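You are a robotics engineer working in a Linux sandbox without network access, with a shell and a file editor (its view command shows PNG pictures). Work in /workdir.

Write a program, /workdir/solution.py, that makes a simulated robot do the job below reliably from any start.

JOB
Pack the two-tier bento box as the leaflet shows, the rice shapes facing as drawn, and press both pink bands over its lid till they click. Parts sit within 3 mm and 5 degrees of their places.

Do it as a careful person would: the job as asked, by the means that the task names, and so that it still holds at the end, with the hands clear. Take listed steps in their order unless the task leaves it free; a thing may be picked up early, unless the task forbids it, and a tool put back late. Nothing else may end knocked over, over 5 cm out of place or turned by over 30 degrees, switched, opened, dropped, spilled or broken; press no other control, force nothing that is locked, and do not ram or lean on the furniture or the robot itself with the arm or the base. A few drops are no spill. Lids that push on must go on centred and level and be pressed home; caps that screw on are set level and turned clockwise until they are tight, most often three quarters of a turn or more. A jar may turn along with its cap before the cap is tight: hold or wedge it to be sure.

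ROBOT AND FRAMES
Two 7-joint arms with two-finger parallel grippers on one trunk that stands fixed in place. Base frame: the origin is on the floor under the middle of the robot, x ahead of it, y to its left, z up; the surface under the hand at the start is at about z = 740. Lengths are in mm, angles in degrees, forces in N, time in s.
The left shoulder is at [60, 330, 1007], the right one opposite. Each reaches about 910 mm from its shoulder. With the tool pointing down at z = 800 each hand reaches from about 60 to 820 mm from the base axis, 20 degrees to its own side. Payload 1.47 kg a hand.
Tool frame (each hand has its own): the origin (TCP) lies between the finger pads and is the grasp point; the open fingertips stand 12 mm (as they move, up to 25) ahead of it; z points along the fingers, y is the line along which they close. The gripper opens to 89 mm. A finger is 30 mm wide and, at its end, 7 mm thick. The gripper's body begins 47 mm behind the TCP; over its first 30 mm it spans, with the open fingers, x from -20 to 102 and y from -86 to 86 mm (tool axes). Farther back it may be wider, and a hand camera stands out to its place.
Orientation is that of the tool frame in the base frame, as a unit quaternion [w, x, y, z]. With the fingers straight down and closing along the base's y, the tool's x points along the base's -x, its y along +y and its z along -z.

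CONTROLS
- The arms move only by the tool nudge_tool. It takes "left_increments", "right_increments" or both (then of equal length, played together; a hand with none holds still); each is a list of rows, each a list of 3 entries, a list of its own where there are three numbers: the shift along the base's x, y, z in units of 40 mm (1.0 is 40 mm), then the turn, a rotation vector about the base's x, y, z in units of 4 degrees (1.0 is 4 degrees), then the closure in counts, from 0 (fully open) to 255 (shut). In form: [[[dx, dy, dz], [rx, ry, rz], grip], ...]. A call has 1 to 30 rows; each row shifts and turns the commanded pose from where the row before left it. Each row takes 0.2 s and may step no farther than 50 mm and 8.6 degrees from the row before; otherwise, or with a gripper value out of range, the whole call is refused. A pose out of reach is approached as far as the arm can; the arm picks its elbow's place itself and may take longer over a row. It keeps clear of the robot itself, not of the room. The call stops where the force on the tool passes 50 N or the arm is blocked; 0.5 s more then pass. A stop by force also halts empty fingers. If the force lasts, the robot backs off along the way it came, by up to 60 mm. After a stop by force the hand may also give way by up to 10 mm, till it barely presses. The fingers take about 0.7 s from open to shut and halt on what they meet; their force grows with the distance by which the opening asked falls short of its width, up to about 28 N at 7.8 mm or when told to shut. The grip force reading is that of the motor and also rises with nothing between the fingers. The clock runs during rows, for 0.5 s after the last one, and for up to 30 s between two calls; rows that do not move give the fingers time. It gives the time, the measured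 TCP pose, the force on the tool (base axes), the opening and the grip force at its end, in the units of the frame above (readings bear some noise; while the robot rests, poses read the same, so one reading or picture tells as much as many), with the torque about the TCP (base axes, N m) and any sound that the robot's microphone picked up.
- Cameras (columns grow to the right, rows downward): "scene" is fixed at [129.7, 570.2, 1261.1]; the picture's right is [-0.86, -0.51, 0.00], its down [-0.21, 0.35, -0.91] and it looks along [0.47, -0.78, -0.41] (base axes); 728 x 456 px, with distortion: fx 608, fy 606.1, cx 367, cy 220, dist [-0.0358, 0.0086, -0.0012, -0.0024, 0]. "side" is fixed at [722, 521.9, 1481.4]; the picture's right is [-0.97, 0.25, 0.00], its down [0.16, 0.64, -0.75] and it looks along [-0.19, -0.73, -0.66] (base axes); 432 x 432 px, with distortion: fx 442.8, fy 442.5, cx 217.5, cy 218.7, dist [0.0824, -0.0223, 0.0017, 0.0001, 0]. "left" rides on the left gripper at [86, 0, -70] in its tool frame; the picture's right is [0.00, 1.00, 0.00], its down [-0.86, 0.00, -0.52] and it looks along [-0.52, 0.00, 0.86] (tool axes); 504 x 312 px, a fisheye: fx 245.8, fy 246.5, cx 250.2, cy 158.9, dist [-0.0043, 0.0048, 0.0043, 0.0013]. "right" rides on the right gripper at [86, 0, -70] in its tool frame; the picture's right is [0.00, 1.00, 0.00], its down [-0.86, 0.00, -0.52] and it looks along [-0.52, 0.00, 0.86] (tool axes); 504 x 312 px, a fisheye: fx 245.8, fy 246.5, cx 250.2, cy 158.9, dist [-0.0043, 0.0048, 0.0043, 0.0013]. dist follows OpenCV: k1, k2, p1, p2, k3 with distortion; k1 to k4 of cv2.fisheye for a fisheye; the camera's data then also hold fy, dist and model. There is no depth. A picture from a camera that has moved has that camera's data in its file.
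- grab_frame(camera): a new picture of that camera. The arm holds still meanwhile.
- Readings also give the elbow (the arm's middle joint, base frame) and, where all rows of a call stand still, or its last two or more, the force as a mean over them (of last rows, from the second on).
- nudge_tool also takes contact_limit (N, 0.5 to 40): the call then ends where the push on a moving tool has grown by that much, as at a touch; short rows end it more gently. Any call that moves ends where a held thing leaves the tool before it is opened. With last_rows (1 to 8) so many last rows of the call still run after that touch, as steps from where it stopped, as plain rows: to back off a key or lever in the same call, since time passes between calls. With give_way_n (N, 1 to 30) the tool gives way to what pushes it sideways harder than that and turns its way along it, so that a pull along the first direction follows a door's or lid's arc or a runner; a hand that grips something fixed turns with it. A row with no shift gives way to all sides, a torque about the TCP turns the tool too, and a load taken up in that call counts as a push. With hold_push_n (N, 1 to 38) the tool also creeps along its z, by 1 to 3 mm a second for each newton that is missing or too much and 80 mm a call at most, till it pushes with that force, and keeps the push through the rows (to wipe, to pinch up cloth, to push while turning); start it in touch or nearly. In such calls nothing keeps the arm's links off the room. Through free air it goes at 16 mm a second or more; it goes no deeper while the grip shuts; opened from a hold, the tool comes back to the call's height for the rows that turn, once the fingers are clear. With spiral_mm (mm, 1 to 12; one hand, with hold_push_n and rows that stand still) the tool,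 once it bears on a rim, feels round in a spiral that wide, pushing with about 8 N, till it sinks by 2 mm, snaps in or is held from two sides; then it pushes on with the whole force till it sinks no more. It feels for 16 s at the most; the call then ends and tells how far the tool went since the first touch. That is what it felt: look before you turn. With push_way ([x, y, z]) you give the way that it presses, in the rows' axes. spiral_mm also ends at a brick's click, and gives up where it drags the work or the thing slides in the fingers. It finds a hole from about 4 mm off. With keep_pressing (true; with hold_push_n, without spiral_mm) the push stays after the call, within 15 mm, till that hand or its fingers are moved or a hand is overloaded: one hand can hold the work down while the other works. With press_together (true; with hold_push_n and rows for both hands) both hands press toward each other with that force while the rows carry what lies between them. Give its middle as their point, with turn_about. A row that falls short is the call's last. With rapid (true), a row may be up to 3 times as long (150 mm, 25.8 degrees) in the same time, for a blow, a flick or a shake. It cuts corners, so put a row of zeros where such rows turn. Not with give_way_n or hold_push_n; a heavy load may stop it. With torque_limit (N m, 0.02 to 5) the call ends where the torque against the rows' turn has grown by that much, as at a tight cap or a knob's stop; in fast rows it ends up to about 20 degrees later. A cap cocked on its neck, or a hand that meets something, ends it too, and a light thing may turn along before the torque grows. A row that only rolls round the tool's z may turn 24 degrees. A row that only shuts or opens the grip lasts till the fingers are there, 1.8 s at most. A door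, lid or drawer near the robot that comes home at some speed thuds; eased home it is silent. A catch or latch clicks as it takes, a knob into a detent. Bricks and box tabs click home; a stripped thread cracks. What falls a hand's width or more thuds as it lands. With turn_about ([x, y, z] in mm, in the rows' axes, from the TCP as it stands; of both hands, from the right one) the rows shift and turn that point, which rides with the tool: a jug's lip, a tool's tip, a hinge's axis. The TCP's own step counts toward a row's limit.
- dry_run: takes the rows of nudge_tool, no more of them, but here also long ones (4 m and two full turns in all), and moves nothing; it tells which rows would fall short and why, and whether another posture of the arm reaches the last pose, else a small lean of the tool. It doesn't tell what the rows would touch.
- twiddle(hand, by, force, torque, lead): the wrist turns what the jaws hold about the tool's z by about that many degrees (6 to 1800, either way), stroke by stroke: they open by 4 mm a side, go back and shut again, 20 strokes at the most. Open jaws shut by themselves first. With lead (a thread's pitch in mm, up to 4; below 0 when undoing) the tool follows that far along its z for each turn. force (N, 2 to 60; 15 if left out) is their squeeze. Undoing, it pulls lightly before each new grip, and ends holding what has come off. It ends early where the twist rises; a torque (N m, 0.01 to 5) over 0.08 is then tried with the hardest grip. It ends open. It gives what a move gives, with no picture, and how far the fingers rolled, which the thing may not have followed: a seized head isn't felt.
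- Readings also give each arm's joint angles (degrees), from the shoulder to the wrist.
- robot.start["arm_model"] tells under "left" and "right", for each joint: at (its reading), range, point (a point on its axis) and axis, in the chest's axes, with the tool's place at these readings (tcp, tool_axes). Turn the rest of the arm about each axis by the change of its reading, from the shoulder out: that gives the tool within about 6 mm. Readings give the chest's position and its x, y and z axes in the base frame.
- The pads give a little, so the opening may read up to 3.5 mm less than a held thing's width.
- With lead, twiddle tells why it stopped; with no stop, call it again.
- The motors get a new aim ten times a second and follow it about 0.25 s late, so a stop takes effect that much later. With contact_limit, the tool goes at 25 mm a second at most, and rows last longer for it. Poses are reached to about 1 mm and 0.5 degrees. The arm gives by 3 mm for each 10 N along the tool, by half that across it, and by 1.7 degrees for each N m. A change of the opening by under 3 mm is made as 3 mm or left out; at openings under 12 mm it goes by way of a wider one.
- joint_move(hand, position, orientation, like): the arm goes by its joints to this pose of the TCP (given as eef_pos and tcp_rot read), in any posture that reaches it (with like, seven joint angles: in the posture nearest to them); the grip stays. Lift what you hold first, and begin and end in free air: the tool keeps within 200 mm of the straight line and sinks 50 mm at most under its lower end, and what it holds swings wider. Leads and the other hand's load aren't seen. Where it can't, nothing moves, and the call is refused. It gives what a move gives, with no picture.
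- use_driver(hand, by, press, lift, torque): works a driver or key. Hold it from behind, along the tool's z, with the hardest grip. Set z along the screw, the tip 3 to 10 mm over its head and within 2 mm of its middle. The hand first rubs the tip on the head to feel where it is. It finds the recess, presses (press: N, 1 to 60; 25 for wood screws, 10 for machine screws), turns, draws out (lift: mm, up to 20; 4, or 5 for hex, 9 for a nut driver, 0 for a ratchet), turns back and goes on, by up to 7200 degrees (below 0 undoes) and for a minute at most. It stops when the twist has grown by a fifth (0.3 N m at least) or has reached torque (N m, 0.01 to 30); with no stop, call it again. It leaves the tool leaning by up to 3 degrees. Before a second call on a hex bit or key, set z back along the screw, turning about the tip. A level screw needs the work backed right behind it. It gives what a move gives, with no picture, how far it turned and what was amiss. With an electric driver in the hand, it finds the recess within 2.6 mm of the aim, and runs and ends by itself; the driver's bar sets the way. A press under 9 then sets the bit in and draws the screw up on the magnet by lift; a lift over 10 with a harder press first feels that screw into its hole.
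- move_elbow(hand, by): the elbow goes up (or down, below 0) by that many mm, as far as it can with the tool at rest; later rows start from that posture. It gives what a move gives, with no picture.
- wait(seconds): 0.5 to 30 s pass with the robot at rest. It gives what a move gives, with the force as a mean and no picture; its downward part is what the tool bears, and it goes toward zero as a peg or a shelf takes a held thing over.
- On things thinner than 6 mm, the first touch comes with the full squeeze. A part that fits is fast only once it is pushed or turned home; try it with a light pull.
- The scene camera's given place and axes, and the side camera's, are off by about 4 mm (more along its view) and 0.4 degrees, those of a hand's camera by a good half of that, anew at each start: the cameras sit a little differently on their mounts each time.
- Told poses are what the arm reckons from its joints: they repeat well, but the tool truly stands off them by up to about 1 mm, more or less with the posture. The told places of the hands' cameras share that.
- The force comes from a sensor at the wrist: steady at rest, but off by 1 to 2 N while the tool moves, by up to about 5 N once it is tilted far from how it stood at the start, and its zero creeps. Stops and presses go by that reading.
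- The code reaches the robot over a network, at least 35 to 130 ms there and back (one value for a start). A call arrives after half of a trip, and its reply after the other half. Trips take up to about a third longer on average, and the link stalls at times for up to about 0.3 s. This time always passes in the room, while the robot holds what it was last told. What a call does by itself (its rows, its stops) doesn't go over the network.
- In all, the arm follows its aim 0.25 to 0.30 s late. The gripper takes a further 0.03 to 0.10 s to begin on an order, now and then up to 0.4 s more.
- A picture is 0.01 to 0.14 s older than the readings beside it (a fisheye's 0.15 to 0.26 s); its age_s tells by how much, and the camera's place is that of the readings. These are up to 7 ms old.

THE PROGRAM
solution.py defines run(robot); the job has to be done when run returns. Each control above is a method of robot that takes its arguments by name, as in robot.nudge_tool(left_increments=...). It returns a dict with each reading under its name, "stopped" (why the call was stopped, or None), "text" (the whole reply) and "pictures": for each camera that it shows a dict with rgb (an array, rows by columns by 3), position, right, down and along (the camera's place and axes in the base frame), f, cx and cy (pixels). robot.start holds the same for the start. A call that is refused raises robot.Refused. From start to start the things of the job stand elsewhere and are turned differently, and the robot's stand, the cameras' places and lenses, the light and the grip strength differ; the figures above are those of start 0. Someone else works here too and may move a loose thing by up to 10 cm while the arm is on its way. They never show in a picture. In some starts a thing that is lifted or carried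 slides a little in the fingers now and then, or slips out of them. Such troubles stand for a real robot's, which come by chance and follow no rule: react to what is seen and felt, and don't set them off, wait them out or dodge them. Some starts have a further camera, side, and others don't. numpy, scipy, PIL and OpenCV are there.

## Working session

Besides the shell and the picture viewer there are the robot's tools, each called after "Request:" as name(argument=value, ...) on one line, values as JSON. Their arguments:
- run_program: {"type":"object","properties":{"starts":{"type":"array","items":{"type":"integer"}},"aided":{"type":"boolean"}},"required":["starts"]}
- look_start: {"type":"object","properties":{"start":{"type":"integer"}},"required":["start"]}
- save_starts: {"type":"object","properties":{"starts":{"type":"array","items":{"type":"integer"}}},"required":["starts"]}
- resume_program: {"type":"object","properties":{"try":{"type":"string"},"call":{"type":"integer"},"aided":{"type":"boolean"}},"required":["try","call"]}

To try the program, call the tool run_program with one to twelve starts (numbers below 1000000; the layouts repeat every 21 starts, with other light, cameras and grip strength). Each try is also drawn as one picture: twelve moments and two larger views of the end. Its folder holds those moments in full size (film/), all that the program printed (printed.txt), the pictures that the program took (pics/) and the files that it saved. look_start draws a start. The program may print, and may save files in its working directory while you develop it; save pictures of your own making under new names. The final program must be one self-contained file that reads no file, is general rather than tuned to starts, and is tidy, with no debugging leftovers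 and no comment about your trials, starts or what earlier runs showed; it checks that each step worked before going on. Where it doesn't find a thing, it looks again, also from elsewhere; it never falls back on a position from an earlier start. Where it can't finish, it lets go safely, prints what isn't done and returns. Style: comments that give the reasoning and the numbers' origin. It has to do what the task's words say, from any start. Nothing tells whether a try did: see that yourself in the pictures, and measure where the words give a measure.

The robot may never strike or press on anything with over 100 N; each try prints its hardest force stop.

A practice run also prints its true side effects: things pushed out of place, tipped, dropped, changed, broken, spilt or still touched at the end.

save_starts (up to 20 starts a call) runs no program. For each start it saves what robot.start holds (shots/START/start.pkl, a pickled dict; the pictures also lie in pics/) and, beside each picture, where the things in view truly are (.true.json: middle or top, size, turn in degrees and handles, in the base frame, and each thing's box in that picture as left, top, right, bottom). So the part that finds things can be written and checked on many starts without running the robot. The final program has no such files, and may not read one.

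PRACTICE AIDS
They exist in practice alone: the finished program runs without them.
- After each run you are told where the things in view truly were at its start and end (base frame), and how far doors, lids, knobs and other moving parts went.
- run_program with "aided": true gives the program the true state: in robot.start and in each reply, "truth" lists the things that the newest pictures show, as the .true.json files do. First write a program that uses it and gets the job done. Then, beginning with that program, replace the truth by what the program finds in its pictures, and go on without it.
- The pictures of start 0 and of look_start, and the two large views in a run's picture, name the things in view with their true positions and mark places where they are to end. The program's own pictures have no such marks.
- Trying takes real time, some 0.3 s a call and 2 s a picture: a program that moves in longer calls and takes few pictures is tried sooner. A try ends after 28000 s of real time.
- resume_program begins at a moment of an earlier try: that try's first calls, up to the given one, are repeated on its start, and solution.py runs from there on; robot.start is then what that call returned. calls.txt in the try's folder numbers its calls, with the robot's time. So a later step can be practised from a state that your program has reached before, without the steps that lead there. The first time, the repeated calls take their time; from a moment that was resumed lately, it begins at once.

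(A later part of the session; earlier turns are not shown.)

```bash
cd /workdir && cat src/d_world.py src/f_grasps.py
```

```text
# ------------------------------------------------------------------------------ finding things

CELL = 2.0
# In this order, so that what is large and plain is known before what could be mistaken for it.
KIT = (['tray'], ['box', 'tier'], ['lid'], ['band'] * 2, ['divider'] * 4, ['roll'] * 2, ['pot'], ['heart'] * 2,
       ['triangle', 'fish cake'], ['cup'] * 2, ['tomato'], ['meatball'])


def cells(x_range, y_range):
    return np.stack(np.meshgrid(np.arange(*x_range, CELL), np.arange(*y_range, CELL), indexing='ij'), -1)


def section(grid, heights, pictures, image_of, known=()):
    """The mean of what the pictures show at a layer of points, and its weight. Inside a part all
    pictures agree on its colour. Pixels that show known things are left out."""
    points = np.dstack([grid, np.broadcast_to(heights, grid.shape[:2])]).astype(np.float32)
    total = weight = np.zeros(grid.shape[:2])
    for picture in pictures:
        mask = picture.clear.copy()
        for thing in known:
            floor = thing.kind in ('box', 'tier', 'tray')
            for piece in thing.shape.solids[floor:5]:
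                picture.paint(mask, carry(thing.pose, piece), 0, 2)
        pixels = picture.pixels(points)
        steep = sample(mask, pixels) * unit(points - picture.eye)[..., 2] ** 2
        total, weight = total + steep * sample(image_of(picture), pixels), weight + steep
    return total / (weight + 1e-6), ramp(weight, 0, 1)


def stencils(shape, pose):
    """A turned shape's section from above, and a ring round it."""
    size = int(np.hypot(shape.radius, shape.height / 2) / CELL) + 8
    inside = np.zeros((2 * size + 1, 2 * size + 1), np.uint8)
    for colour, piece in shape.looks:
        if colour == shape.looks[0][0] and (piece[:, 2].max() >= shape.section or tilt_of(pose) > 50):
            corners = (carry(pose, piece - shape.middle)[:, 1::-1] / CELL + size) * 16
            cv2.fillConvexPoly(inside, cv2.convexHull(np.round(corners).astype(np.int32)), 1, shift=4)
    away = ndimage.distance_transform_edt(1 - inside) * CELL
    return inside.astype(np.float32), ((away > 4) & (away < 13)).astype(np.float32)


def spots(shape, grid, share, weight, count, side=None):
    """The best places and turns in a section for a shape that stands, or lies on a side:
    (contrast, x, y, yaw)."""
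    yaws = np.arange(0, (shape.repeat or 1) if side is None else 360, min(30, 400 / shape.radius))
    both, contrasts = np.dstack([share * weight, weight]).astype(np.float32), []
    for yaw in yaws:
        inside, ring = (cv2.filter2D(both, -1, s / s.sum(), borderType=cv2.BORDER_CONSTANT)
                        for s in stencils(shape, turn(z=yaw) if side is None else turn(z=yaw) @ side))
        contrasts.append(inside[..., 0] / (.7 * inside[..., 1] + .3) - ring[..., 0] / (ring[..., 1] + .05))
    contrast = np.max(contrasts, 0)
    i, j = np.nonzero((contrast >= ndimage.maximum_filter(contrast, 11)) & (contrast > .04))
    return [(contrast[i[k], j[k]], *grid[i[k], j[k]], yaws[np.argmax([c[i[k], j[k]] for c in contrasts])])
            for k in np.argsort(-contrast[i, j])[:count]]


def step_in(profile, width):
    """The index at which a profile rises most."""
    return np.argmax(np.convolve(np.pad(profile, width, 'edge'), np.repeat([1, -1], width), 'valid'))


def warmth(picture):
    """Wood is much redder than it is blue, wall and paper are not."""
    return ramp(np.log((picture.rgb[..., 0] + 8) / (picture.rgb[..., 2] + 8)), .05, .35).astype(np.float32)


def credit(result):
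    """A thing is taken to have fallen over only if that fits clearly better."""
    return result.merit * (1 if tilt_of(result.pose) < 50 else .9)


def nearest(pictures, point, count):
    pictures = [picture for picture in pictures if picture.shows(point)]
    return sorted(pictures, key=lambda picture: np.linalg.norm(picture.eye - point))[:count]


class World:
    def __init__(self):
        self.reset()

    def reset(self):
        # Until the table has been surveyed, the hands keep well over it and well off the wall.
        self.wall, self.floor, self.left = -460.0, TABLE + 140, -np.inf
        self.things = [Thing('leaflets', shift(850, -600, TABLE))]

    def of(self, *kinds):
        return [thing for thing in self.things if thing.kind in kinds]

    @contextmanager
    def without(self, things):
        everything, self.things = self.things, [thing for thing in self.things if thing not in things]
        try:
            yield
        finally:
            self.things = everything

    def area(self):
        return (270, 990), (self.wall, self.left if self.floor == TABLE else 330)

    def mark_left(self):
        """Wherever parts of the kit stand, the hands have to go."""
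        self.left = max([self.left] + [thing.skin[2][1] + 12 for thing in self.things[1:]])

    def sides(self, kind):
        """The sides that a thing may lie on. Food may have tumbled before the job began."""
        return list(SHAPES[kind].sides) if kind in FOOD or self.floor == TABLE else []

    def between(self, point):
        """The things that might hide a point, without the one that it lies in."""
        return [thing for thing in self.things if 20 < np.linalg.norm(thing.middle - point) < 200]

    def ground(self, xy, without=None):
        """The height of what a thing would stand on there."""
        xy = np.asarray(xy, float)[..., :2]
        height = np.full(xy.shape[:-1], TABLE)
        for thing in self.of('tray', 'rack', 'box', 'tier'):
            if thing is not without:
                floor = thing.shape.bounds[0, 1]
                inside = (np.abs((xy - thing.pose[:2, 3]) @ thing.pose[:2, :2]) < floor[:2]).all(-1)
                height = np.where(inside, np.maximum(height, thing.pose[2, 3] + floor[2]), height)
        return height

    def leaflet_gap(self, x, y, z):
        front, right = self.things[0].pose[:2, 3]
        return np.maximum.reduce([.866 * (front - x) + .5 * (z - TABLE), right - y, z - 1005])

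    def room_gap(self, points):
        """How far points stay from the table, the wall and its window sill, the leaflets' plane
        and the robot's trunk."""
        x, y, z = np.moveaxis(points, -1, 0)
        sill = np.linalg.norm(np.maximum([x - 500, y - self.wall - 62, np.abs(z - 1016) - 17], 0), axis=0)
        sill, leaflets = np.where(sill > 0, sill, -10), self.leaflet_gap(x, y, z)
        trunk = np.hypot(np.maximum(x - 20, 0), np.maximum(np.abs(y) - 150, 0)) - 90
        # The nearest of the other people's things have a low foot, and their handle in its middle.
        foreign = np.maximum(self.left + 14 * (z > TABLE + 30) - y, z - TABLE - 115)
        return np.minimum.reduce([z - self.floor, y - self.wall, sill, leaflets, foreign,
                                  np.where(z < 1150, trunk, np.inf)])

    def gap(self, pose, boxes, ignore, limit):
        """How far boxes at a pose stay from the room and the things, up to a limit."""
        corners = carry(pose, box_corners(boxes))
        gap = min(limit, self.room_gap(corners).min())
        low, high = corners.min(1) - limit, corners.max(1) + limit
        for thing in self.things:
            points, first, last = thing.skin
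            near = ((low < last) & (high > first)).all(1)
            if thing not in ignore and near.any():
                points = points[((points > low[near].min(0)) & (points < high[near].max(0))).all(1)]
                points = carry(inverse(pose), points)[:, None]
                outside = np.maximum(boxes[near, 0] - points, points - boxes[near, 1])
                gaps = np.linalg.norm(np.maximum(outside, 0), axis=2) + np.minimum(outside.max(2), 0)
                gap = gaps.min(initial=gap)
        return gap

    def find_wall(self, pictures):
        """The wall on the right stands 17 mm behind the edge of the wood."""
        grid = cells((330, 800), (-720, -380))
        wood, weight = section(grid, TABLE, pictures, warmth)
        wood = (wood * weight).sum(0) / (weight.sum(0) + 1)
        self.wall = grid[0, step_in(np.maximum.accumulate(wood), 6), 1] - CELL / 2 - 17

    def find_leaflets(self, pictures):
        grid = cells((800, 980), (self.wall + 37, self.wall + 577))
        paper, _ = section(grid, TABLE + 3, pictures, lambda picture: np.log(picture.rgb[..., 2] + 8))
        front = step_in(np.median(paper[:, 100:], 1), 3)
        # Its end is the first rise that lasts for 60 mm: pale food is shorter, and farther on
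        # the tier may hide a piece of it.
        foot = ndimage.grey_opening(np.median(paper[front:front + 5], 0), 30)
        right = step_in(np.maximum.accumulate(foot), 6)
        self.things[0].pose = shift(*grid[front, right] - CELL, TABLE)

    def find_left(self, pictures):
        """Left of the kit stand other people's things, gaily coloured and up to 110 mm high."""
        grid = cells((450, 830), (self.left, self.left + 200))
        gay, weight = section(grid, TABLE + 8, pictures, lambda picture: np.maximum.reduce(
            [picture.share(colour) for colour in ('green', 'yellow', 'pink', 'blue')]), self.things)
        self.left = grid[0, (ndimage.uniform_filter(gay * weight, 5) > .5).any(0).argmax(), 1]

    def add_rack(self, pictures):
        """The dividers stand in a row in a rack, 8 mm over the table."""
        dividers = self.of('divider')
        middle = np.mean([divider.pose[:2, 3] for divider in dividers], 0)
        self.things.append(Thing('rack', shift(*middle, TABLE) @ turn(z=yaw_of(dividers[0].pose))))
        for divider in dividers:
            divider.pose = self.explain(divider, pictures, *divider.pose[:2, 3], yaw_of(divider.pose)).pose

    def clear_places(self, thing, near, rotation):
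        """Three places on the table with room round them for a thing: (x, y, cost)."""
        grid = np.mgrid[300:741:20, self.wall + 140:self.left - 90:20].reshape(2, -1).T
        others = cKDTree(np.vstack([other.skin[0][::5, :2] for other in self.things if other is not thing]))
        outline = carry(rotation, thing.shape.skin[::len(thing.shape.skin) // 60])[:, :2]
        room = others.query(grid[:, None] + outline, distance_upper_bound=100)[0].min(1)
        # Fingers need 65 mm round a part; a band is so tall that it would meet the knuckles too.
        wanted = 95 if thing.kind == 'band' else 65
        cost, places = np.maximum(wanted - room, 0) / 8 + np.linalg.norm(grid - near, axis=1) / 80, []
        for _ in range(3):
            places.append((*grid[cost.argmin()], cost.min()))
            cost[np.linalg.norm(grid - places[-1][:2], axis=1) < 70] = np.inf
        return places

    def set_down(self, thing, pose):
        """The pose raised or lowered until the thing rests on the ground; by the tray's edge
        that may be either of two heights."""
        low = carry(pose, thing.shape.corners)[:, 2].min()
        around = carry(pose, thing.shape.middle)[:2] + [(0, 0), (6, 0), (-6, 0), (0, 6), (0, -6)]
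        return [shift(z=height - low) @ pose for height in np.unique(self.ground(around, thing))]

    def refine(self, thing, start, pictures, anchor=None, reaches=(6, 4, 2.5, 2, 2)):
        """Fits a thing from a start. Food may lean from the table onto the tray's edge, so it is
        tried with a free tilt too; a small tilt is put down to the fit."""
        if thing.kind not in FOOD or thing.kind in BALLS or tilt_of(start) > 50:
            return fit(thing, start, pictures, self.things, STANDING, reaches, anchor)
        free = fit(thing, start, pictures, self.things, FREE, reaches, anchor)
        upright = shift(*carry(free.pose, thing.shape.middle)) @ turn(z=yaw_of(free.pose))
        standing = max((fit(thing, pose, pictures, self.things, STANDING, reaches[1:], anchor)
                        for pose in self.set_down(thing, upright @ shift(*-thing.shape.middle))),
                       key=lambda result: result.merit)
        around, lowest = carry(free.pose, thing.shape.corners * 1.6), carry(free.pose, thing.shape.corners)[:, 2].min()
        propped = np.ptp(self.ground(around)) > 0 and abs(lowest - TABLE) < 4.5
        return free if propped and 8 < tilt_of(free.pose) < 45 and free.merit > 1.05 * standing.merit else standing

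    def explain(self, thing, pictures, x, y, yaw):
        """The best fit for a thing at a spot, standing or fallen over."""
        shape = thing.shape
        standing = [turn(z=yaw + more) for more in range(0, shape.repeat * (thing.kind in FOOD) or 1, 40)]
        lying = [turn(z=yaw + more) @ side for more in range(0, 360, 30) for side in self.sides(thing.kind)]
        pictures = nearest(pictures, np.array([x, y, TABLE + shape.section]), 8)

        def best(turns, count):
            rough = [fit(thing, start, pictures[:3], self.things, ROUGH, (9, 6, 3, 2)) for t in turns
                     for start in self.set_down(thing, shift(x, y) @ t @ shift(*-shape.middle))]
            return sorted(rough, key=lambda result: -result.merit)[:count]

        return max((self.refine(thing, start, pictures) for rough in best(standing, 3) + best(lying, 1)
                    for start in self.set_down(thing, rough.pose)), key=credit)

    def sightings(self, kind, pictures, area, count):
        """What looks like a thing of a kind in an area (x and y ranges) and is not known yet,
        the likeliest first. The leaflet's drawings of the parts seem to lie behind it."""
        shape, grid, places, found = SHAPES[kind], cells(*area), [], []
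        # Food that lies looks much like food that stands; a divider or a band does not.
        for side in [None] + self.sides(kind)[:1] * (kind not in FOOD):
            heights = shape.section if side is None else np.ptp(carry(side, shape.corners)[:, 2])
            heights = heights + np.where(kind in FOOD, self.ground(grid), TABLE)
            share, weight = section(grid, heights, pictures, lambda p: p.share(shape.looks[0][0]), self.things)
            share *= self.leaflet_gap(*grid.transpose(2, 0, 1), heights) > 0
            places += spots(shape, grid, share, weight, count, side)
        places = sorted(places, reverse=True)[:count]
        for contrast, x, y, yaw in places:
            if contrast > .45 * places[0][0]:
                thing = Thing(kind, shift(x, y, TABLE))
                best = self.explain(thing, pictures, x, y, yaw)
                # Other people's things on the left include some that look much like food.
                thing.pose, thing.score = best.pose, best.merit * (.4 if kind in FOOD and y > self.left else 1)
                if thing.score > .04 and self.leaflet_gap(*thing.middle) > 0:
                    found.append(thing)
        return sorted(found, key=lambda thing: -thing.score)

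    def search(self, kinds, pictures):
        """Kinds that share a colour are searched for together: the best sharing out of the spots wins."""
        options = {kind: [None] + self.sightings(kind, pictures, self.area(), len(kinds) + 3) for kind in set(kinds)}
        choices = ([thing for thing in choice if thing] for choice in itertools.product(*map(options.get, kinds)))
        return max((choice for choice in choices
                    if all(np.linalg.norm(a.middle - b.middle) > 22 for a, b in itertools.combinations(choice, 2))),
                   key=lambda choice: sum(thing.score for thing in choice))

    def search_again(self, thing, pictures, within):
        """The likeliest sightings of a thing that is no longer where it was."""
        area = [(max(low, min(at, high) - within), min(high, max(at, low) + within))
                for (low, high), at in zip(self.area(), thing.middle)]
        with self.without([thing]):
            return self.sightings(thing.kind, pictures, area, 4)[:3]


# --------------------------------------------------------------------------------------- grasps

# Openings: on the way in, where the pads touch, as asked for to hold, and to let go. Hard parts
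# get the full grip. Food gives by 1 to 2 N a millimetre and dents from 7 N on, so it is squeezed
# by 2 to 3 mm.
Jaws = namedtuple('Jaws', 'wide width grip loose')
# pose: the tool in the thing's frame. packs: whether the thing can be put in its place with it.
Grasp = namedtuple('Grasp', 'pose jaws cost packs')
# The hand stands this far off before it takes a thing and after it has let go.
HOVER = 55.0


def grasps(tip, ways, jaws, leans, packs=True, eases=((0, 0),), cost=0.0):
    """Grasps with the fingertips at a point of the thing. Way 0 closes along its y. The hand may
    lean about the closing line, a lean over 0 raising the camera. An ease moves the tips aside
    and up."""
    return [Grasp(shift(*tip) @ turn(z=way) @ shift(z=up) @ turn(y=lean) @ DOWN @ shift(aside, 0, -tip_ahead(jaws.width)),
                  jaws, cost + (lean / 30) ** 2 + abs(aside) / 7 + up / 4, packs)
            for way in ways for lean in leans for aside, up in eases]


def fetching(tip, ways, jaws, ups=(0, 4, 8), cost=0.0):
    """Grasps for getting a thing out of a tight or far place, onto the open table."""
    return grasps(tip, ways, jaws, (0, -15, 15, -24, 24, -33, 33, -45, 45, 57), False,
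                  list(itertools.product((0, -6, 6), ups)), cost)


def laid(side, lying):
    """Grasps that were given for a thing on its side, in the thing's own frame."""
    return [grasp._replace(pose=inverse(side) @ grasp.pose, packs=False) for grasp in lying]


def round_grasps(kind, level, jaws, ups):
    """Fetching grasps for a round part: as it stands, with the tips at a level, and as it lies,
    with the tips 6 mm under its axis."""
    side, = SHAPES[kind].sides
    lying = fetching(carry(side, (level + 4) * UP) - 6 * UP, (90, 270), jaws, (0, 2), cost=1)
    return fetching(level * UP, (0,), jaws, ups) + laid(side, lying)


def rice_grasps(kind):
    """A rice shape is packed with the pads at its front and back. Its sides are nowhere so
    slanted that the pads would slip, so it can be fetched any way round."""
    shape, result = SHAPES[kind], []
    for way in range(0, shape.repeat, 15):
        points = carry(turn(z=-way), shape.corners)
        low, high = points[:, 1].min(), points[:, 1].max()
        # Along the pads, the contacts are where the two outermost parts face each other.
        ends = [points[np.abs(points[:, 1] - end) < .3, 0].mean() for end in (low, high)]
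        tip = carry(turn(z=way), np.array([np.mean(ends), (low + high) / 2, 10]))
        jaws = Jaws(*high - low + np.array([13, 0, -2.2, 6.4]))
        result += fetching(tip, (way,), jaws, cost=abs(ends[0] - ends[1]) / 15)
        if way == 0:
            result += grasps(tip, (0, 180), jaws, (0, -15, 15))
    return result


def wall_grasps(rim):
    """The box or the tier is pinched by the middle of a wall, 15 mm deep."""
    jaws, leans = Jaws(22, 4, 0, 14), (0, -15, 15, -25, 25)
    return (grasps((0, 46, rim - 15), (0, 180), jaws, leans)
            + grasps((85, 0, rim - 15), (90, 270), jaws, leans, cost=.5))


def ball_grasps(chord, width):
    """Only when a ball is held above its middle do the fingers fit into the tier."""
    return (grasps((0, 0, 16.5), (0,), Jaws(38, width - 2, chord, 25.3), (0,))
            + fetching((0, 0, 8), (0,), Jaws(38, width, width - 2.5, 34), (0, 2)))


GRASPS = {
    'box': wall_grasps(45),
    'tier': wall_grasps(51),
    'lid': grasps((0, 0, 25), (90,), Jaws(66, 48, 0, 58), (0, -15, 15, -25, 25, -35, 35))
    + grasps((0, 0, 25), (0,), Jaws(32, 14, 0, 24), (0, -15, 15, -25, 25)),
    # The tips must not stand out under the band's 8 mm bar, or they would land on the lid.
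    'band': grasps((0, 0, 95), (90,), Jaws(40, 22, 0, 28), (0,))
    + fetching((0, 0, 90), (90,), Jaws(40, 22, 0, 32), (0,))
    + [grasp for y in (-51, 51)
       for grasp in laid(FLAT, grasps((66, y, 3), (0, 180), Jaws(24, 4, 0, 16), (0, 20, 35, 45, 55)))],
    # A divider that lies flat is taken by its long edges, with the fingers' corners down on the
    # table, and stood on its end. From there it can be taken by its faces.
    'divider': grasps((0, 0, 22), (90,), Jaws(17, 4, 0, 12), (0, -15, 15, -25, 25, -45, 45), eases=((0, 0), (0, 3)))
    + [grasp for lean in (0, 20, 45) for grasp in laid(FLAT, grasps(
        (16.5, lean / 3, 15.5 * np.sin(np.radians(lean)) - 1.8), (90,), Jaws(45, 33, 0, 42), (lean,)))],
    'heart': rice_grasps('heart'),
    'triangle': rice_grasps('triangle'),
    # There is no room for fingers beside a cup in the tier, so it is packed from within: the
    # leaning fingers dip one corner in and spread.
    'cup': grasps((0, 0, 14), (0,), Jaws(14, 21.5, 24, 14), (36, 49), eases=((15, 0),), cost=-3)
    + round_grasps('cup', 11, Jaws(52, 39, 37.5, 47), (0, 3)),
    'roll': grasps((0, 0, 19.5), (0,), Jaws(47, 35.3, 33, 37.5), (0,))
    + round_grasps('roll', 11, Jaws(47, 35.3, 33, 42), (0, 4, 8)),
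    'pot': grasps((0, 0, 21), (0,), Jaws(42, 29.4, 27.5, 32), (0,))
    + round_grasps('pot', 16, Jaws(42, 29.4, 27.5, 36), (0, 4)),
    'fish cake': grasps((0, 0, 13), (0,), Jaws(46, 33.8, 31, 36), (0,))
    + round_grasps('fish cake', 8, Jaws(46, 33.8, 31, 41), (0, 3, 6)),
    'tomato': ball_grasps(21, 25.8),
    'meatball': ball_grasps(21.6, 26.4),
}

# What the leaflet shows, in its order. Places are in the holder's frame: x along it to the
# right, y to the back. The tier's compartments are too narrow for the fingers' outer bosses, so
# some food is let go from a small drop, or tilted with its inner edge down and the hand leaning
# away from the wall.
Step = namedtuple('Step', 'kind holder place drop tilt', defaults=(1.0, 0))
STEPS = [
    Step('divider', 'box', (-28.3, 0, 4), 0), Step('divider', 'box', (28.3, 0, 4), 0),
    Step('heart', 'box', (-57, 0, 4)), Step('triangle', 'box', (0, 0, 4)), Step('heart', 'box', (57, 0, 4)),
    Step('tier', 'box', (0, 0, 39), 0),
    Step('divider', 'tier', (-28.3, 0, 10), 0), Step('divider', 'tier', (28.3, 0, 10), 0),
    Step('cup', 'tier', (-57, 21.5, 10)), Step('cup', 'tier', (-57, -21.5, 10)),
    Step('meatball', 'tier', (-57, 21.5, 11.5), 3.5), Step('tomato', 'tier', (-57, -21.5, 11.5), 3.5),
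    Step('roll', 'tier', (0, 21.5, 10), 7.5), Step('roll', 'tier', (0, -21.5, 10), 7.5),
    Step('fish cake', 'tier', (57, -21, 10), 1, 20), Step('pot', 'tier', (57, 21, 10), 3.5, 13),
    Step('lid', 'tier', (0, 0, 45), 0),
    Step('band', 'lid', (-55, 0, -74), 0), Step('band', 'lid', (55, 0, -74), 0),
]


def releases(step):
    """The poses, in the holder's frame, at which a step's part may be let go."""
    x, y, z = step.place
    shape = SHAPES[step.kind]
    inner_edge = (x, y - np.sign(y) * shape.radius, z)
    pose = shift(z=step.drop) @ about(inner_edge, turn(x=np.sign(y) * step.tilt)) @ shift(x, y, z)
    return [pose @ turn(z=yaw) for yaw in range(0, 360, shape.repeat or (180 if step.tilt else 90))]


def backed_off(tool, by):
    """The tool drawn back as steeply as it can without its pads touching what is between them."""
    return shift(*by * unit(UP - tool[:3, 1] * tool[2, 1])) @ tool


def difficulty(hand, tool, opening, thing, tight):
    """What speaks against a hand coming in to a pose. The boxes round the hand are a little
    generous, so a gap of just under nothing may do, but under the tight one it costs much."""
    # A hand leaning by over 63 degrees has its wrist down among the parts.
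    if tool[2, 2] > -.45:
        return np.inf
    gap = 8.0
    for by in (0, 12, 30, HOVER):
        gap = min(gap, hand.gap(backed_off(tool, by), opening, thing, gap))
        if gap < -.7:
            return np.inf
    hemmed = all(any(hand.gap(shift(*by * way) @ backed_off(tool, HOVER), opening, thing, 8) < 8 for by in (35, 70))
                 for way in (UP, -tool[:3, 2]))
    low = hand.posture(tool)
    high = low and hand.posture(backed_off(tool, HOVER), low[0])
    cost = (8 - gap) / 4 + 3 * max(tight - gap, 0) + 3 * hemmed + tilt_of(tool @ DOWN) / 40
    return low[1] + cost if high else np.inf


class Carry:
    """How a hand takes a thing and where it lets it go. held: the thing in the tool's frame.
    choice: which of the goals it goes to. goal: the thing's pose on release, which may differ from
    that by a symmetry. release: the same in its holder's frame, if it is packed."""

    def __init__(self, hand, thing, jaws, held=None, choice=None, goal=None):
        self.hand, self.thing, self.jaws, self.held, self.choice, self.goal = hand, thing, jaws, held, choice, goal
        self.release = None
        # Where the thing came from, and how often it was offered to its place.
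        self.origin, self.offers = None, 0


def plan_carry(hands, thing, goals, packing):
    """The easiest Carry to one of the goals, or None. hands and goals come with a cost each. A
    grip that has failed on the thing before costs more."""
    best, lowest = None, np.inf
    usable = [grasp for grasp in GRASPS[thing.kind] if grasp.packs == packing or not (packing or thing.kind in FOOD)]
    for grasp, (hand, cost) in itertools.product(sorted(usable, key=lambda grasp: grasp.cost), hands):
        cost += grasp.cost
        if cost + 1 > lowest:
            continue
        helds = [inverse(symmetry @ grasp.pose) for symmetry in thing.shape.symmetries]
        takes = [difficulty(hand, thing.pose @ inverse(held), grasp.jaws.wide, thing, 2)
                 + 2 * sum(tried.hand is hand and np.allclose(tried.held, held) for tried in thing.tried)
                 for held in helds]
        cost, held, widest = cost + min(takes), helds[np.argmin(takes)], max(grasp.jaws.grip, grasp.jaws.loose)
        for choice, (goal, extra) in enumerate(goals):
            if cost + extra < lowest:
                tool = goal @ grasp.pose
                total = cost + extra + difficulty(hand, tool, widest, thing, 0 if packing else 2)
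                if total < lowest:
                    best, lowest = Carry(hand, thing, grasp.jaws, held, choice, tool @ held), total
    return best
```

```bash
cd /workdir && cat src/e_arm.py src/z_dev.py
```

```text
# ----------------------------------------------------------------------------------------- arms
# Links and joint ranges as robot.start['arm_model'] gives them. The left arm counts every other
# joint the other way round. The ranges keep 10 degrees in hand for corrections.

SHOULDER = {'left': np.array([60., 330, 1007]), 'right': np.array([60., -330, 1007])}
SENSE = {'left': np.array([-1., 1, -1, 1, -1, 1, -1]), 'right': np.ones(7)}
UPPER_ARM, FOREARM, WRIST = np.array([52.5, 0, 293]), np.array([-77.5, 0, 342.5]), np.array([-76, 0, 246.8])
LOWEST = np.array([-165, -106, -165, 7, -165, -85, -165])
HIGHEST = np.array([165, 108, 165, 171, 165, 168, 165])
HALF_TURN = np.diag([-1., -1, 1])
# Balls of these radii cover the forearm and, with these centres in the tool frame, the hand.
# Toward the wrist the forearm bulges outward, since it holds the wrist from that side.
RADII = np.array([80, 80, 80, 72, 68, 68, 70, 85, 70])
BULGES = (0, 0, 8, 16, 24, 24)
HAND_BALLS = np.array([(0, 0, -170), (30, 0, -90), (0, 0, -30)])
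# A resting hand is out of the other's way and clear of everything.
REST = {'left': shift(320, 380, 1000) @ turn(z=270) @ DOWN, 'right': shift(320, -300, 1000) @ turn(z=270) @ DOWN}


def round_z(angles):
    c, s, o = np.cos(angles), np.sin(angles), np.zeros_like(angles)
    return np.stack([c, -s, o, s, c, o, o, o, o + 1], -1).reshape(-1, 3, 3)


def round_y(angles):
    c, s, o = np.cos(angles), np.sin(angles), np.zeros_like(angles)
    return np.stack([c, o, s, o, o + 1, o, -s, o, c], -1).reshape(-1, 3, 3)


def forward(side, joints):
    """For rows of joint angles: the tool's poses, and the centres of balls that cover the arm."""
    q = np.radians(np.atleast_2d(joints) * SENSE[side]).T
    upper = round_z(q[0]) @ round_y(q[1]) @ round_z(q[2])
    fore = upper @ round_y(q[3])
    flange = fore @ round_z(q[4]) @ round_y(q[5])
    outward = -SENSE[side][0] * flange[:, :, 1]
    elbow = SHOULDER[side] + upper @ UPPER_ARM
    wrist = elbow + fore @ FOREARM
    tools = np.tile(np.eye(4), (len(wrist), 1, 1))
    tools[:, :3, :3], tools[:, :3, 3] = flange @ round_z(q[6]) @ HALF_TURN, wrist + flange @ WRIST
    balls = [elbow + (wrist - elbow) * k / 5 + bulge * outward for k, bulge in enumerate(BULGES)]
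    return tools, np.stack(balls + [tools[:, :3] @ (*centre, 1) for centre in HAND_BALLS], 1)


def postures(side, tool):
    """Joint angles that reach a pose, and how awkward each set is. With the last joint chosen,
    the wrist's place is known and the other six follow in closed form."""
    q7 = np.radians(np.tile(np.arange(-165, 165.1, 1.5), 2))
    flange = tool[:3, :3] @ HALF_TURN @ round_z(-q7)
    reach = tool[:3, 3] - flange @ WRIST - SHOULDER[side]
    a, b = np.linalg.norm(UPPER_ARM), np.linalg.norm(FOREARM)
    bend = ((reach ** 2).sum(1) - a * a - b * b) / (2 * a * b)
    q4 = np.arctan2(*UPPER_ARM[::2]) - np.arctan2(*FOREARM[::2]) + np.arccos(np.clip(bend, -1, 1))
    in_fore, in_flange = round_y(-q4) @ UPPER_ARM + FOREARM, np.einsum('nji,nj->ni', flange, reach)
    pitch = in_fore[:, 2] / np.hypot(in_flange[:, 0], in_flange[:, 2])
    q6 = np.arctan2(-in_flange[:, 0], in_flange[:, 2])
    q6 += np.repeat([1, -1], len(q7) // 2) * np.arccos(np.clip(pitch, -1, 1))
    rolled = flange @ round_y(-q6)
    across = np.einsum('nji,nj->ni', rolled, reach) * np.sign(in_fore[:, :1])
    q5 = np.arctan2(-across[:, 1], across[:, 0])
    upper = rolled @ round_z(-q5) @ round_y(-q4)
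    ahead = np.where((upper[:, :2, 2] * reach[:, :2]).sum(1) >= 0, 1, -1)
    q1, q3 = np.arctan2(*(ahead * upper[:, 1::-1, 2].T)), np.arctan2(ahead * upper[:, 2, 1], -ahead * upper[:, 2, 0])
    joints = np.degrees([q1, ahead * np.arccos(np.clip(upper[:, 2, 2], -1, 1)), q3, q4, q5, q6, q7]).T
    joints[:, 5] = wrap(joints[:, 5] - 45) + 45
    spare = np.minimum(joints - LOWEST, HIGHEST - joints).min(1)
    # Left to itself the arm carries its elbow high over the line from shoulder to wrist. A
    # nearly straight arm is soft and slow to follow.
    elbow = upper @ UPPER_ARM
    level = unit(np.cross(reach, UP))
    aside, over = np.abs((elbow * level).sum(1)), (elbow * unit(np.cross(level, reach))).sum(1)
    awkward = (aside + .5 * (298 - elbow[:, 2]) + 4 * np.maximum(20 - spare, 0) + 1500 * np.maximum(bend - .8, 0))
    good = (np.abs(bend) < .97) & (np.abs(pitch) < 1.0005) & (spare >= 0) & (over > .6 * aside)
    return joints[good] * SENSE[side], awkward[good] / 100


def waypoints(start, end):
    """Cuts a move of the joints into pieces so short that the arm can take no other way."""
    pieces = int((np.abs(end - start) / (45, 45, 45, 45, 60, 60, 150)).max()) + 1
    return np.linspace(start, end, pieces + 1)[1:]


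# Counts of the gripper and the openings that they give.
COUNTS = ((252, 0), (230, 7.9), (200, 18.7), (170, 30), (150, 36.7), (130, 43.9), (100, 54), (50, 72), (0, 88.8))
OPEN = 88.8
# Free travel keeps this far from everything.
MARGIN = 14.0


class Hand:
    def __init__(self, side, robot, world):
        self.side, self.robot, self.world = side, robot, world
        self.other = None
        self.read(robot.start)
        # The pose and the grip that the arm was last told.
        self.aim, self.grip = self.tool, 0
        self.mount, self.white = MOUNT, np.ones(3)
        # The thing in the jaws, and its pose in the tool frame.
        self.load = self.held = None
        # Where to look for the load if it is found to be gone.
        self.last_held = None
        self.lens = robot.start['pictures'][side]
        # Postures to which joint_move found no way.
        self.refused = np.zeros((0, 7))
        self.settle()

    def read(self, reply):
        w, *xyz = reply[f'{self.side}_tcp_rot']
        self.tool = shift(*reply[f'{self.side}_eef_pos'])
        self.tool[:3, :3] = Rotation.from_quat([*xyz, w]).as_matrix()
        self.joints = np.array(reply[f'{self.side}_joint angles'], float)
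        self.opening, self.squeeze = reply[f'{self.side}_grip_width'], reply[f'{self.side}_grasp_force']
        self.force = np.array(reply[f'{self.side}_wrist_force'], float)

    def call(self, control, **arguments):
        try:
            reply = getattr(self.robot, control)(**arguments)
        except self.robot.Refused as refusal:
            raise Setback(f'{control} was refused: {refusal}') from refusal
        self.read(reply)
        self.other.read(reply)
        if self.load:
            self.load.pose = self.tool @ self.held
            if 'left the tool' in (reply['stopped'] or ''):
                self.last_held = self.load.pose
        return reply

    def nudge(self, way=np.zeros(3), spin=np.zeros(3), rows=1, **options):
        row = [(way / 40).tolist(), (spin / 4).tolist(), self.grip]
        return self.call('nudge_tool', **{f'{self.side}_increments': [row] * rows}, **options)

    def open(self, width):
        counts, widths = zip(*COUNTS)
        grip = round(np.interp(width, widths, counts)) if width else 255
        if grip != self.grip:
            self.grip = grip
            self.nudge()

    def move(self, goal, step=25.0, **options):
        """Goes straight to a pose in rows of so many mm. Returns why it stopped short, if it did.
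        Rows add up on the pose last told, so that is what they are reckoned from."""
        start, way, spin = self.aim, (goal - self.aim)[:3, 3], rotation_between(self.aim, goal)
        rows = int(max(np.linalg.norm(way) / step, np.linalg.norm(spin) / 5)) + 1
        self.aim = goal
        for done in range(0, rows, 30):
            stopped = self.nudge(way / rows, spin / rows, min(30, rows - done), **options)['stopped']
            if stopped:
                part = (self.tool - start)[:3, 3] @ way / max(way @ way, 1e-9)
                self.aim = about(start[:3, 3], turn(*spin * np.clip(part, 0, 1))) @ start
                self.aim = shift(*way * part) @ self.aim if 'commanded pose' in stopped else self.tool
                return stopped
        return None

    def go(self, goal, step=25.0, **options):
        """A straight move that has to arrive."""
        stopped = self.move(goal, step, **options)
        if stopped or distance(self.tool, goal) > 6:
            raise Setback(f'the {self.side} hand did not get there ({stopped})')

    def frame(self):
        """A picture is up to 0.26 s older than its readings, so the arm rests first."""
        self.call('wait', seconds=.5)
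        frame = self.robot.grab_frame(camera=self.side)['pictures'][self.side]
        return dict(frame, tool=self.tool, opening=self.opening)

    def look(self):
        return Picture(self.frame(), self.mount, self.white)

    def shut(self, width):
        """The gripper may begin half a second late."""
        self.open(width)
        self.call('wait', seconds=.5)

    def grasp(self, thing, jaws, held):
        self.shut(jaws.grip)
        # Spreading fingers feel nothing, and a ball held above its middle pops out if squeezed more.
        spreads = jaws.grip > jaws.width
        if self.squeeze < 1.2 and not spreads and thing.kind not in BALLS:
            # The gripper makes no change of under 3 mm.
            self.open(jaws.grip + 3.5)
            self.shut(jaws.grip - 1.2)
        if abs(self.opening - jaws.width) > min(4.5, jaws.width / 2) or (self.squeeze < .3 and not spreads):
            raise Setback(f'the jaws missed the {thing.kind}')
        # The pads centre the thing and turn it square to them; along them it stays where it stood.
        x, _, z = carry(inverse(self.tool), thing.middle) - carry(held, thing.shape.middle)
        self.load, self.held, self.last_held = thing, shift(x, 0, z) @ held, thing.pose

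    def settle(self):
        """Notes where the arm stands, for the other one to keep clear of."""
        self.idle = forward(self.side, self.joints)[1][0]

    def park(self):
        if distance(self.tool, REST[self.side]) > 5:
            self.travel(REST[self.side])
            self.settle()

    def arm_gap(self, balls):
        """For each row of balls, how far the forearm stays from the room, and all from the other arm."""
        apart = np.linalg.norm(balls[:, :, None] - self.other.idle, axis=-1) - RADII - RADII[:, None] - 10
        return np.minimum((self.world.room_gap(balls) - RADII)[:, :6].min(1), apart.min((1, 2)))

    def gap(self, tool, opening=None, ignore=None, limit=MARGIN):
        """How far the hand, with what it holds, stays from everything at a pose."""
        boxes = hand_boxes(round(self.opening if opening is None else opening, 1))
        gap = self.world.gap(tool, boxes, (ignore, self.load), limit)
        if self.load and ignore is not self.load:
            gap = min(gap, self.world.gap(tool @ self.held, self.load.shape.bounds, (self.load,), limit))
        return gap

    def shunned(self, joints):
        return (np.abs(joints[:, None] - self.refused).max(2) < 10).any(1)

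    def posture(self, tool, like=None):
        """The best joint angles for a pose and their cost, or None. If angles to be like are
        given, that counts for more than ease."""
        joints, cost = postures(self.side, tool)
        if len(joints):
            change = np.abs(joints - (self.joints if like is None else like)).max(1)
            cost = cost + change / (300 if like is None else 60)
            gaps = self.arm_gap(forward(self.side, joints)[1])
            cost = np.where((gaps > 5) & ~self.shunned(joints), cost + np.maximum(30 - gaps, 0) / 30, np.inf)
            if cost.min() < np.inf:
                return joints[cost.argmin()], cost.min()
        return None

    def way_is_clear(self, start, end, margin, slack):
        """Checks a straight way between two postures. slack: (place, gap) pairs of the journey's
        ends, which may lie closer to things than the margin."""
        if self.shunned(waypoints(start, end)).any():
            return False
        rough = forward(self.side, np.linspace(start, end, 9))[0]
        swept = np.abs(np.diff(rough[:, :3] @ (110, 80, 0, 1), axis=0)).sum() + np.abs(end - start).max()
        tools, balls = forward(self.side, np.linspace(start, end, int(swept / 16) + 3))
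        # An arm that starts too near to something may leave, but not come nearer.
        gaps = self.arm_gap(balls)
        if gaps.min() < min(gaps[0] - 3, 0):
            return False
        for tool in tools:
            need = min([margin] + [gap - 1.5 + .15 * np.linalg.norm(tool[:2, 3] - place) for place, gap in slack])
            if self.gap(tool) < need - .01:
                return False
        return True

    def route(self, goal, margin=MARGIN):
        """Postures that lead to a pose, or None. joint_move heeds no obstacle, so each leg is checked
        here; legs are only checked once they are part of the shortest way that is left."""
        last = self.posture(goal)
        if last is None:
            return None
        nodes = [self.joints, last[0]]
        for tool, like in ((self.tool, self.joints), (goal, last[0])):
            # Ways out: up, back, off the wall, and to the open air where the wrist can turn over.
            level, aloft = turn(z=yaw_of(tool @ DOWN)) @ DOWN, np.array([450, SHOULDER[self.side][1] * .4, 1020])
            ways = (0, 0, 60), -90 * tool[:3, 2], (-30, 30, 150), (0, 90, 70), aloft - tool[:3, 3]
            vias = [shift(*way) @ tool for way in ways]
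            vias += [shift(*tool[:2, 3] * .85, 1000) @ level, shift(*aloft) @ level]
            nodes += [found[0] for found in (self.posture(via, like) for via in vias) if found]
        nodes = np.array(nodes)
        slack = [(tool[:2, 3], self.gap(tool)) for tool in (self.tool, goal)]
        cost = (np.abs(nodes[:, None] - nodes) * (1, 1, 1, 1, .6, .6, .4)).max(2) + 15
        clear = set()
        while True:
            before = dijkstra(cost, indices=0, return_predecessors=True)[1]
            if before[1] < 0:
                return None
            path = [1]
            while path[0]:
                path.insert(0, before[path[0]])
            for leg in zip(path, path[1:]):
                if leg not in clear and not self.way_is_clear(*nodes[list(leg)], margin, slack):
                    cost[leg] = np.inf
                    break
                clear.add(leg)
            else:
                return list(nodes[path])

    def travel(self, goal):
        """Goes to a pose by the joints, and by another way if joint_move refuses one."""
        for _ in range(4):
            path = self.route(goal) or self.route(goal, MARGIN / 3)
            if not path:
                break
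            if all(self.swing(joints, goal if np.array_equal(joints, path[-1]) else forward(self.side, joints)[0][0])
                   for leg in zip(path, path[1:]) for joints in waypoints(*leg)):
                return
        raise Setback(f'the {self.side} arm has no free way')

    def swing(self, joints, tool):
        """Returns whether joint_move took the order."""
        x, y, z, w = Rotation.from_matrix(tool[:3, :3]).as_quat().tolist()
        try:
            stopped = self.call('joint_move', hand=self.side, position=tool[:3, 3].tolist(),
                                orientation=[w, x, y, z], like=joints.tolist())['stopped']
        except Setback:
            self.refused = np.vstack([self.refused, joints])
            return False
        self.aim = self.tool if stopped else tool
        if stopped:
            raise Setback(f'the {self.side} arm stopped on its way ({stopped})')
        return True


# ---- dev hooks
import time as _t, traceback as _tb, pickle as _pk
_K={'bento box':'box','bento lid':'lid','cherry tomato':'tomato','green divider':'divider','heart onigiri':'heart','meatball':'meatball','omelette roll':'roll','orange food cup':'cup','triangle onigiri':'triangle','upper bento tier':'tier','fish cake':'fish cake'}
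def _kind(n): return _K.get(n) or ('band' if 'band' in n else 'pot' if 'pot' in n or 'sauce' in n else n)
_S={'t':0,'truth':[],'n':0,'calls':0}
_L=open('log.txt','w')
def _log(*a): print(f"{_S['t']:.0f}s c{_S['calls']} p{_S['n']}",*a,file=_L,flush=True)
def _f(p): return f"{p[0,3]:.1f},{p[1,3]:.1f},{p[2,3]:.1f} y{yaw_of(p):.1f} t{tilt_of(p):.1f}"
def _tru(th):
    c=[t for t in _S['truth'] or [] if _kind(t['name'])==th.kind]
    if not c: return None
    m=th.middle if th.kind!='triangle' else carry(th.pose,np.array([0,4.1,13]))
    t=min(c,key=lambda t:np.linalg.norm(t['centre']-m)); return t
def _ts(th):
    t=_tru(th)
    if not t: return ''
    e=th.middle-t['centre']
    return f"| true {t['centre']} y{t['yaw']} t{t['tilt']} err {e.round(1)}"+(f" dy{wrap(yaw_of(th.pose)-t['yaw'],th.shape.repeat):.1f}" if th.shape.repeat else '')
class _R:
    def __init__(s,r): s.r=r;s.start=r.start;s.Refused=r.Refused
    def __getattr__(s,n):
        def g(**k):
            r=getattr(s.r,n)(**k);_S['calls']+=1;_S['t']=r.get('time_s',_S['t'])
            if n=='grab_frame': _S['n']+=1;_S['truth']=r.get('truth')
            if r.get('stopped') or r.get('heard'): _log('   ..',n,(r.get('stopped') or '').replace('; the commanded pose now lies on the row\'s line, as far along as the tool got','').replace('the force on the tool changed by as much as was asked','touch'),r.get('heard') or '',[ (r[h+'_eef_pos'],r[h+'_wrist_force']) for h in('left','right') if h+'_increments' in k or k.get('hand')==h])
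            return r
        return g
def _wrap(cls,name,pre=None,post=None):
    o=getattr(cls,name)
    def w(*a,**k):
        if pre: pre(*a,**k)
        r=o(*a,**k)
        if post: post(r,*a,**k)
        return r
    setattr(cls,name,w)
_fit=fit
def fit(*a,**k):
    r=_fit(*a,**k);_S['fit']=r;return r
def _m(): r=_S['fit'];return f"m{r.merit:.2f} e{r.edges:.2f} n{r.points}"
_fr=[]
def _frame(r,h): _fr.append({k:v for k,v in r.items() if k!='rgb'}|{'side':h.side,'joints':h.joints,'left':h.world.left,'n':_S['n'],'truth':_S['truth'],'mount':h.mount,'white':h.white,'things':[(t.kind,t.pose) for t in h.world.things],'wall':h.world.wall})
_wrap(Hand,'frame',post=_frame)
_wrap(World,'explain',post=lambda r,*a:_S.__setitem__('ex',r))
_wrap(Job,'survey',post=lambda r,j:_log('survey wall',j.world.wall,'leaf',j.world.things[0].pose[:2,3],' '.join(f"{t.kind}:{t.score:.2f}" for t in j.world.things[1:])))
_wrap(Job,'pack',pre=lambda j,s:_log('==',s.kind,s.place))
_wrap(Job,'locate',post=lambda r,j,t:_log(' locate',t.kind,_f(t.pose),f"m{_S['ex'].merit:.2f}",_ts(t)))
_wrap(Job,'set_aside',pre=lambda j,t,*a:_log(' ASIDE',t.kind))
_wrap(Job,'make_room',pre=lambda j,t,*a:_log(' ROOM',t.kind))
_wrap(Job,'take',pre=lambda j,c:_log(' take',c.hand.side,_f(c.thing.pose@inverse(c.held)@DOWN),np.array(c.jaws)))
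_wrap(Hand,'grasp',pre=lambda h,t,*a:_log('  hover',_f(t.pose),_m(),_ts(t)),post=lambda r,h,*a:_log('  grip',h.opening,h.squeeze,h.force))
def _ld(r,j,*a):
    h=inverse(j.hand.tool)@_S['fit'].pose;m=j.hand.load.shape.middle
    _log('  load','SLID' if j.hand.held is not _S['held'] else '',_m(),'d',(carry(h,m)-carry(_S['held'],m)).round(1),rotation_between(_S['held'],h).round(1)[1],j.hand.opening,j.hand.squeeze,_ts(j.hand.load))
_wrap(Job,'check_load',pre=lambda j,*a:_S.__setitem__('held',j.hand.held),post=_ld)
_wrap(Job,'measure_stack',post=lambda r,j,h,p:_log('  stack','' if r else 'MOVED',_f(h.pose),_m(),_ts(h)))
_wrap(Job,'let_go',pre=lambda j,*a:_log('  release',_f(j.hand.load.pose),j.hand.force))
def _err(r,j,s,h,t):
    a,b=_tru(h),_tru(t);x=''
    if a and b: x=f"true {(turn(z=-yaw_of(h.pose))[:3,:3]@(np.array(b['centre'])-a['centre']-(t.kind=='triangle')*4.1*turn(z=b['yaw'])[:3,1]))[:2]-s.place[:2]} y{b['yaw']-a['yaw']} t{b['tilt']} z{b['foot_top_z'][0]}"
    _log('  RESULT',t.kind,r,_f(inverse(h.pose@shift(*s.place))@t.pose),_m(),x)
_wrap(Job,'inspect',post=lambda r,j,s,h:_err(r,j,s,h,j.done[s]))
_wrap(Job,'drag',pre=lambda j,t,g:_log(' DRAG',t.kind))
_o=Setback.__init__
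def _sb(s,*a): _o(s,*a);_log(' SETBACK',a[0][:60],_m() if 'fit' in _S else '')
Setback.__init__=_sb
np.set_printoptions(precision=1,suppress=True,linewidth=200)
_run=run
def run(robot):
    t0=_t.time()
    try: _run(_R(robot))
    except Exception: _log(_tb.format_exc()[-900:]);print('CRASH',_tb.format_exc()[-100:])
    _pk.dump(_fr,open('frames.pkl','wb'))
    print(f"end {_S['t']:.0f}s calls {_S['calls']} pics {_S['n']} real {_t.time()-t0:.0f}")
```

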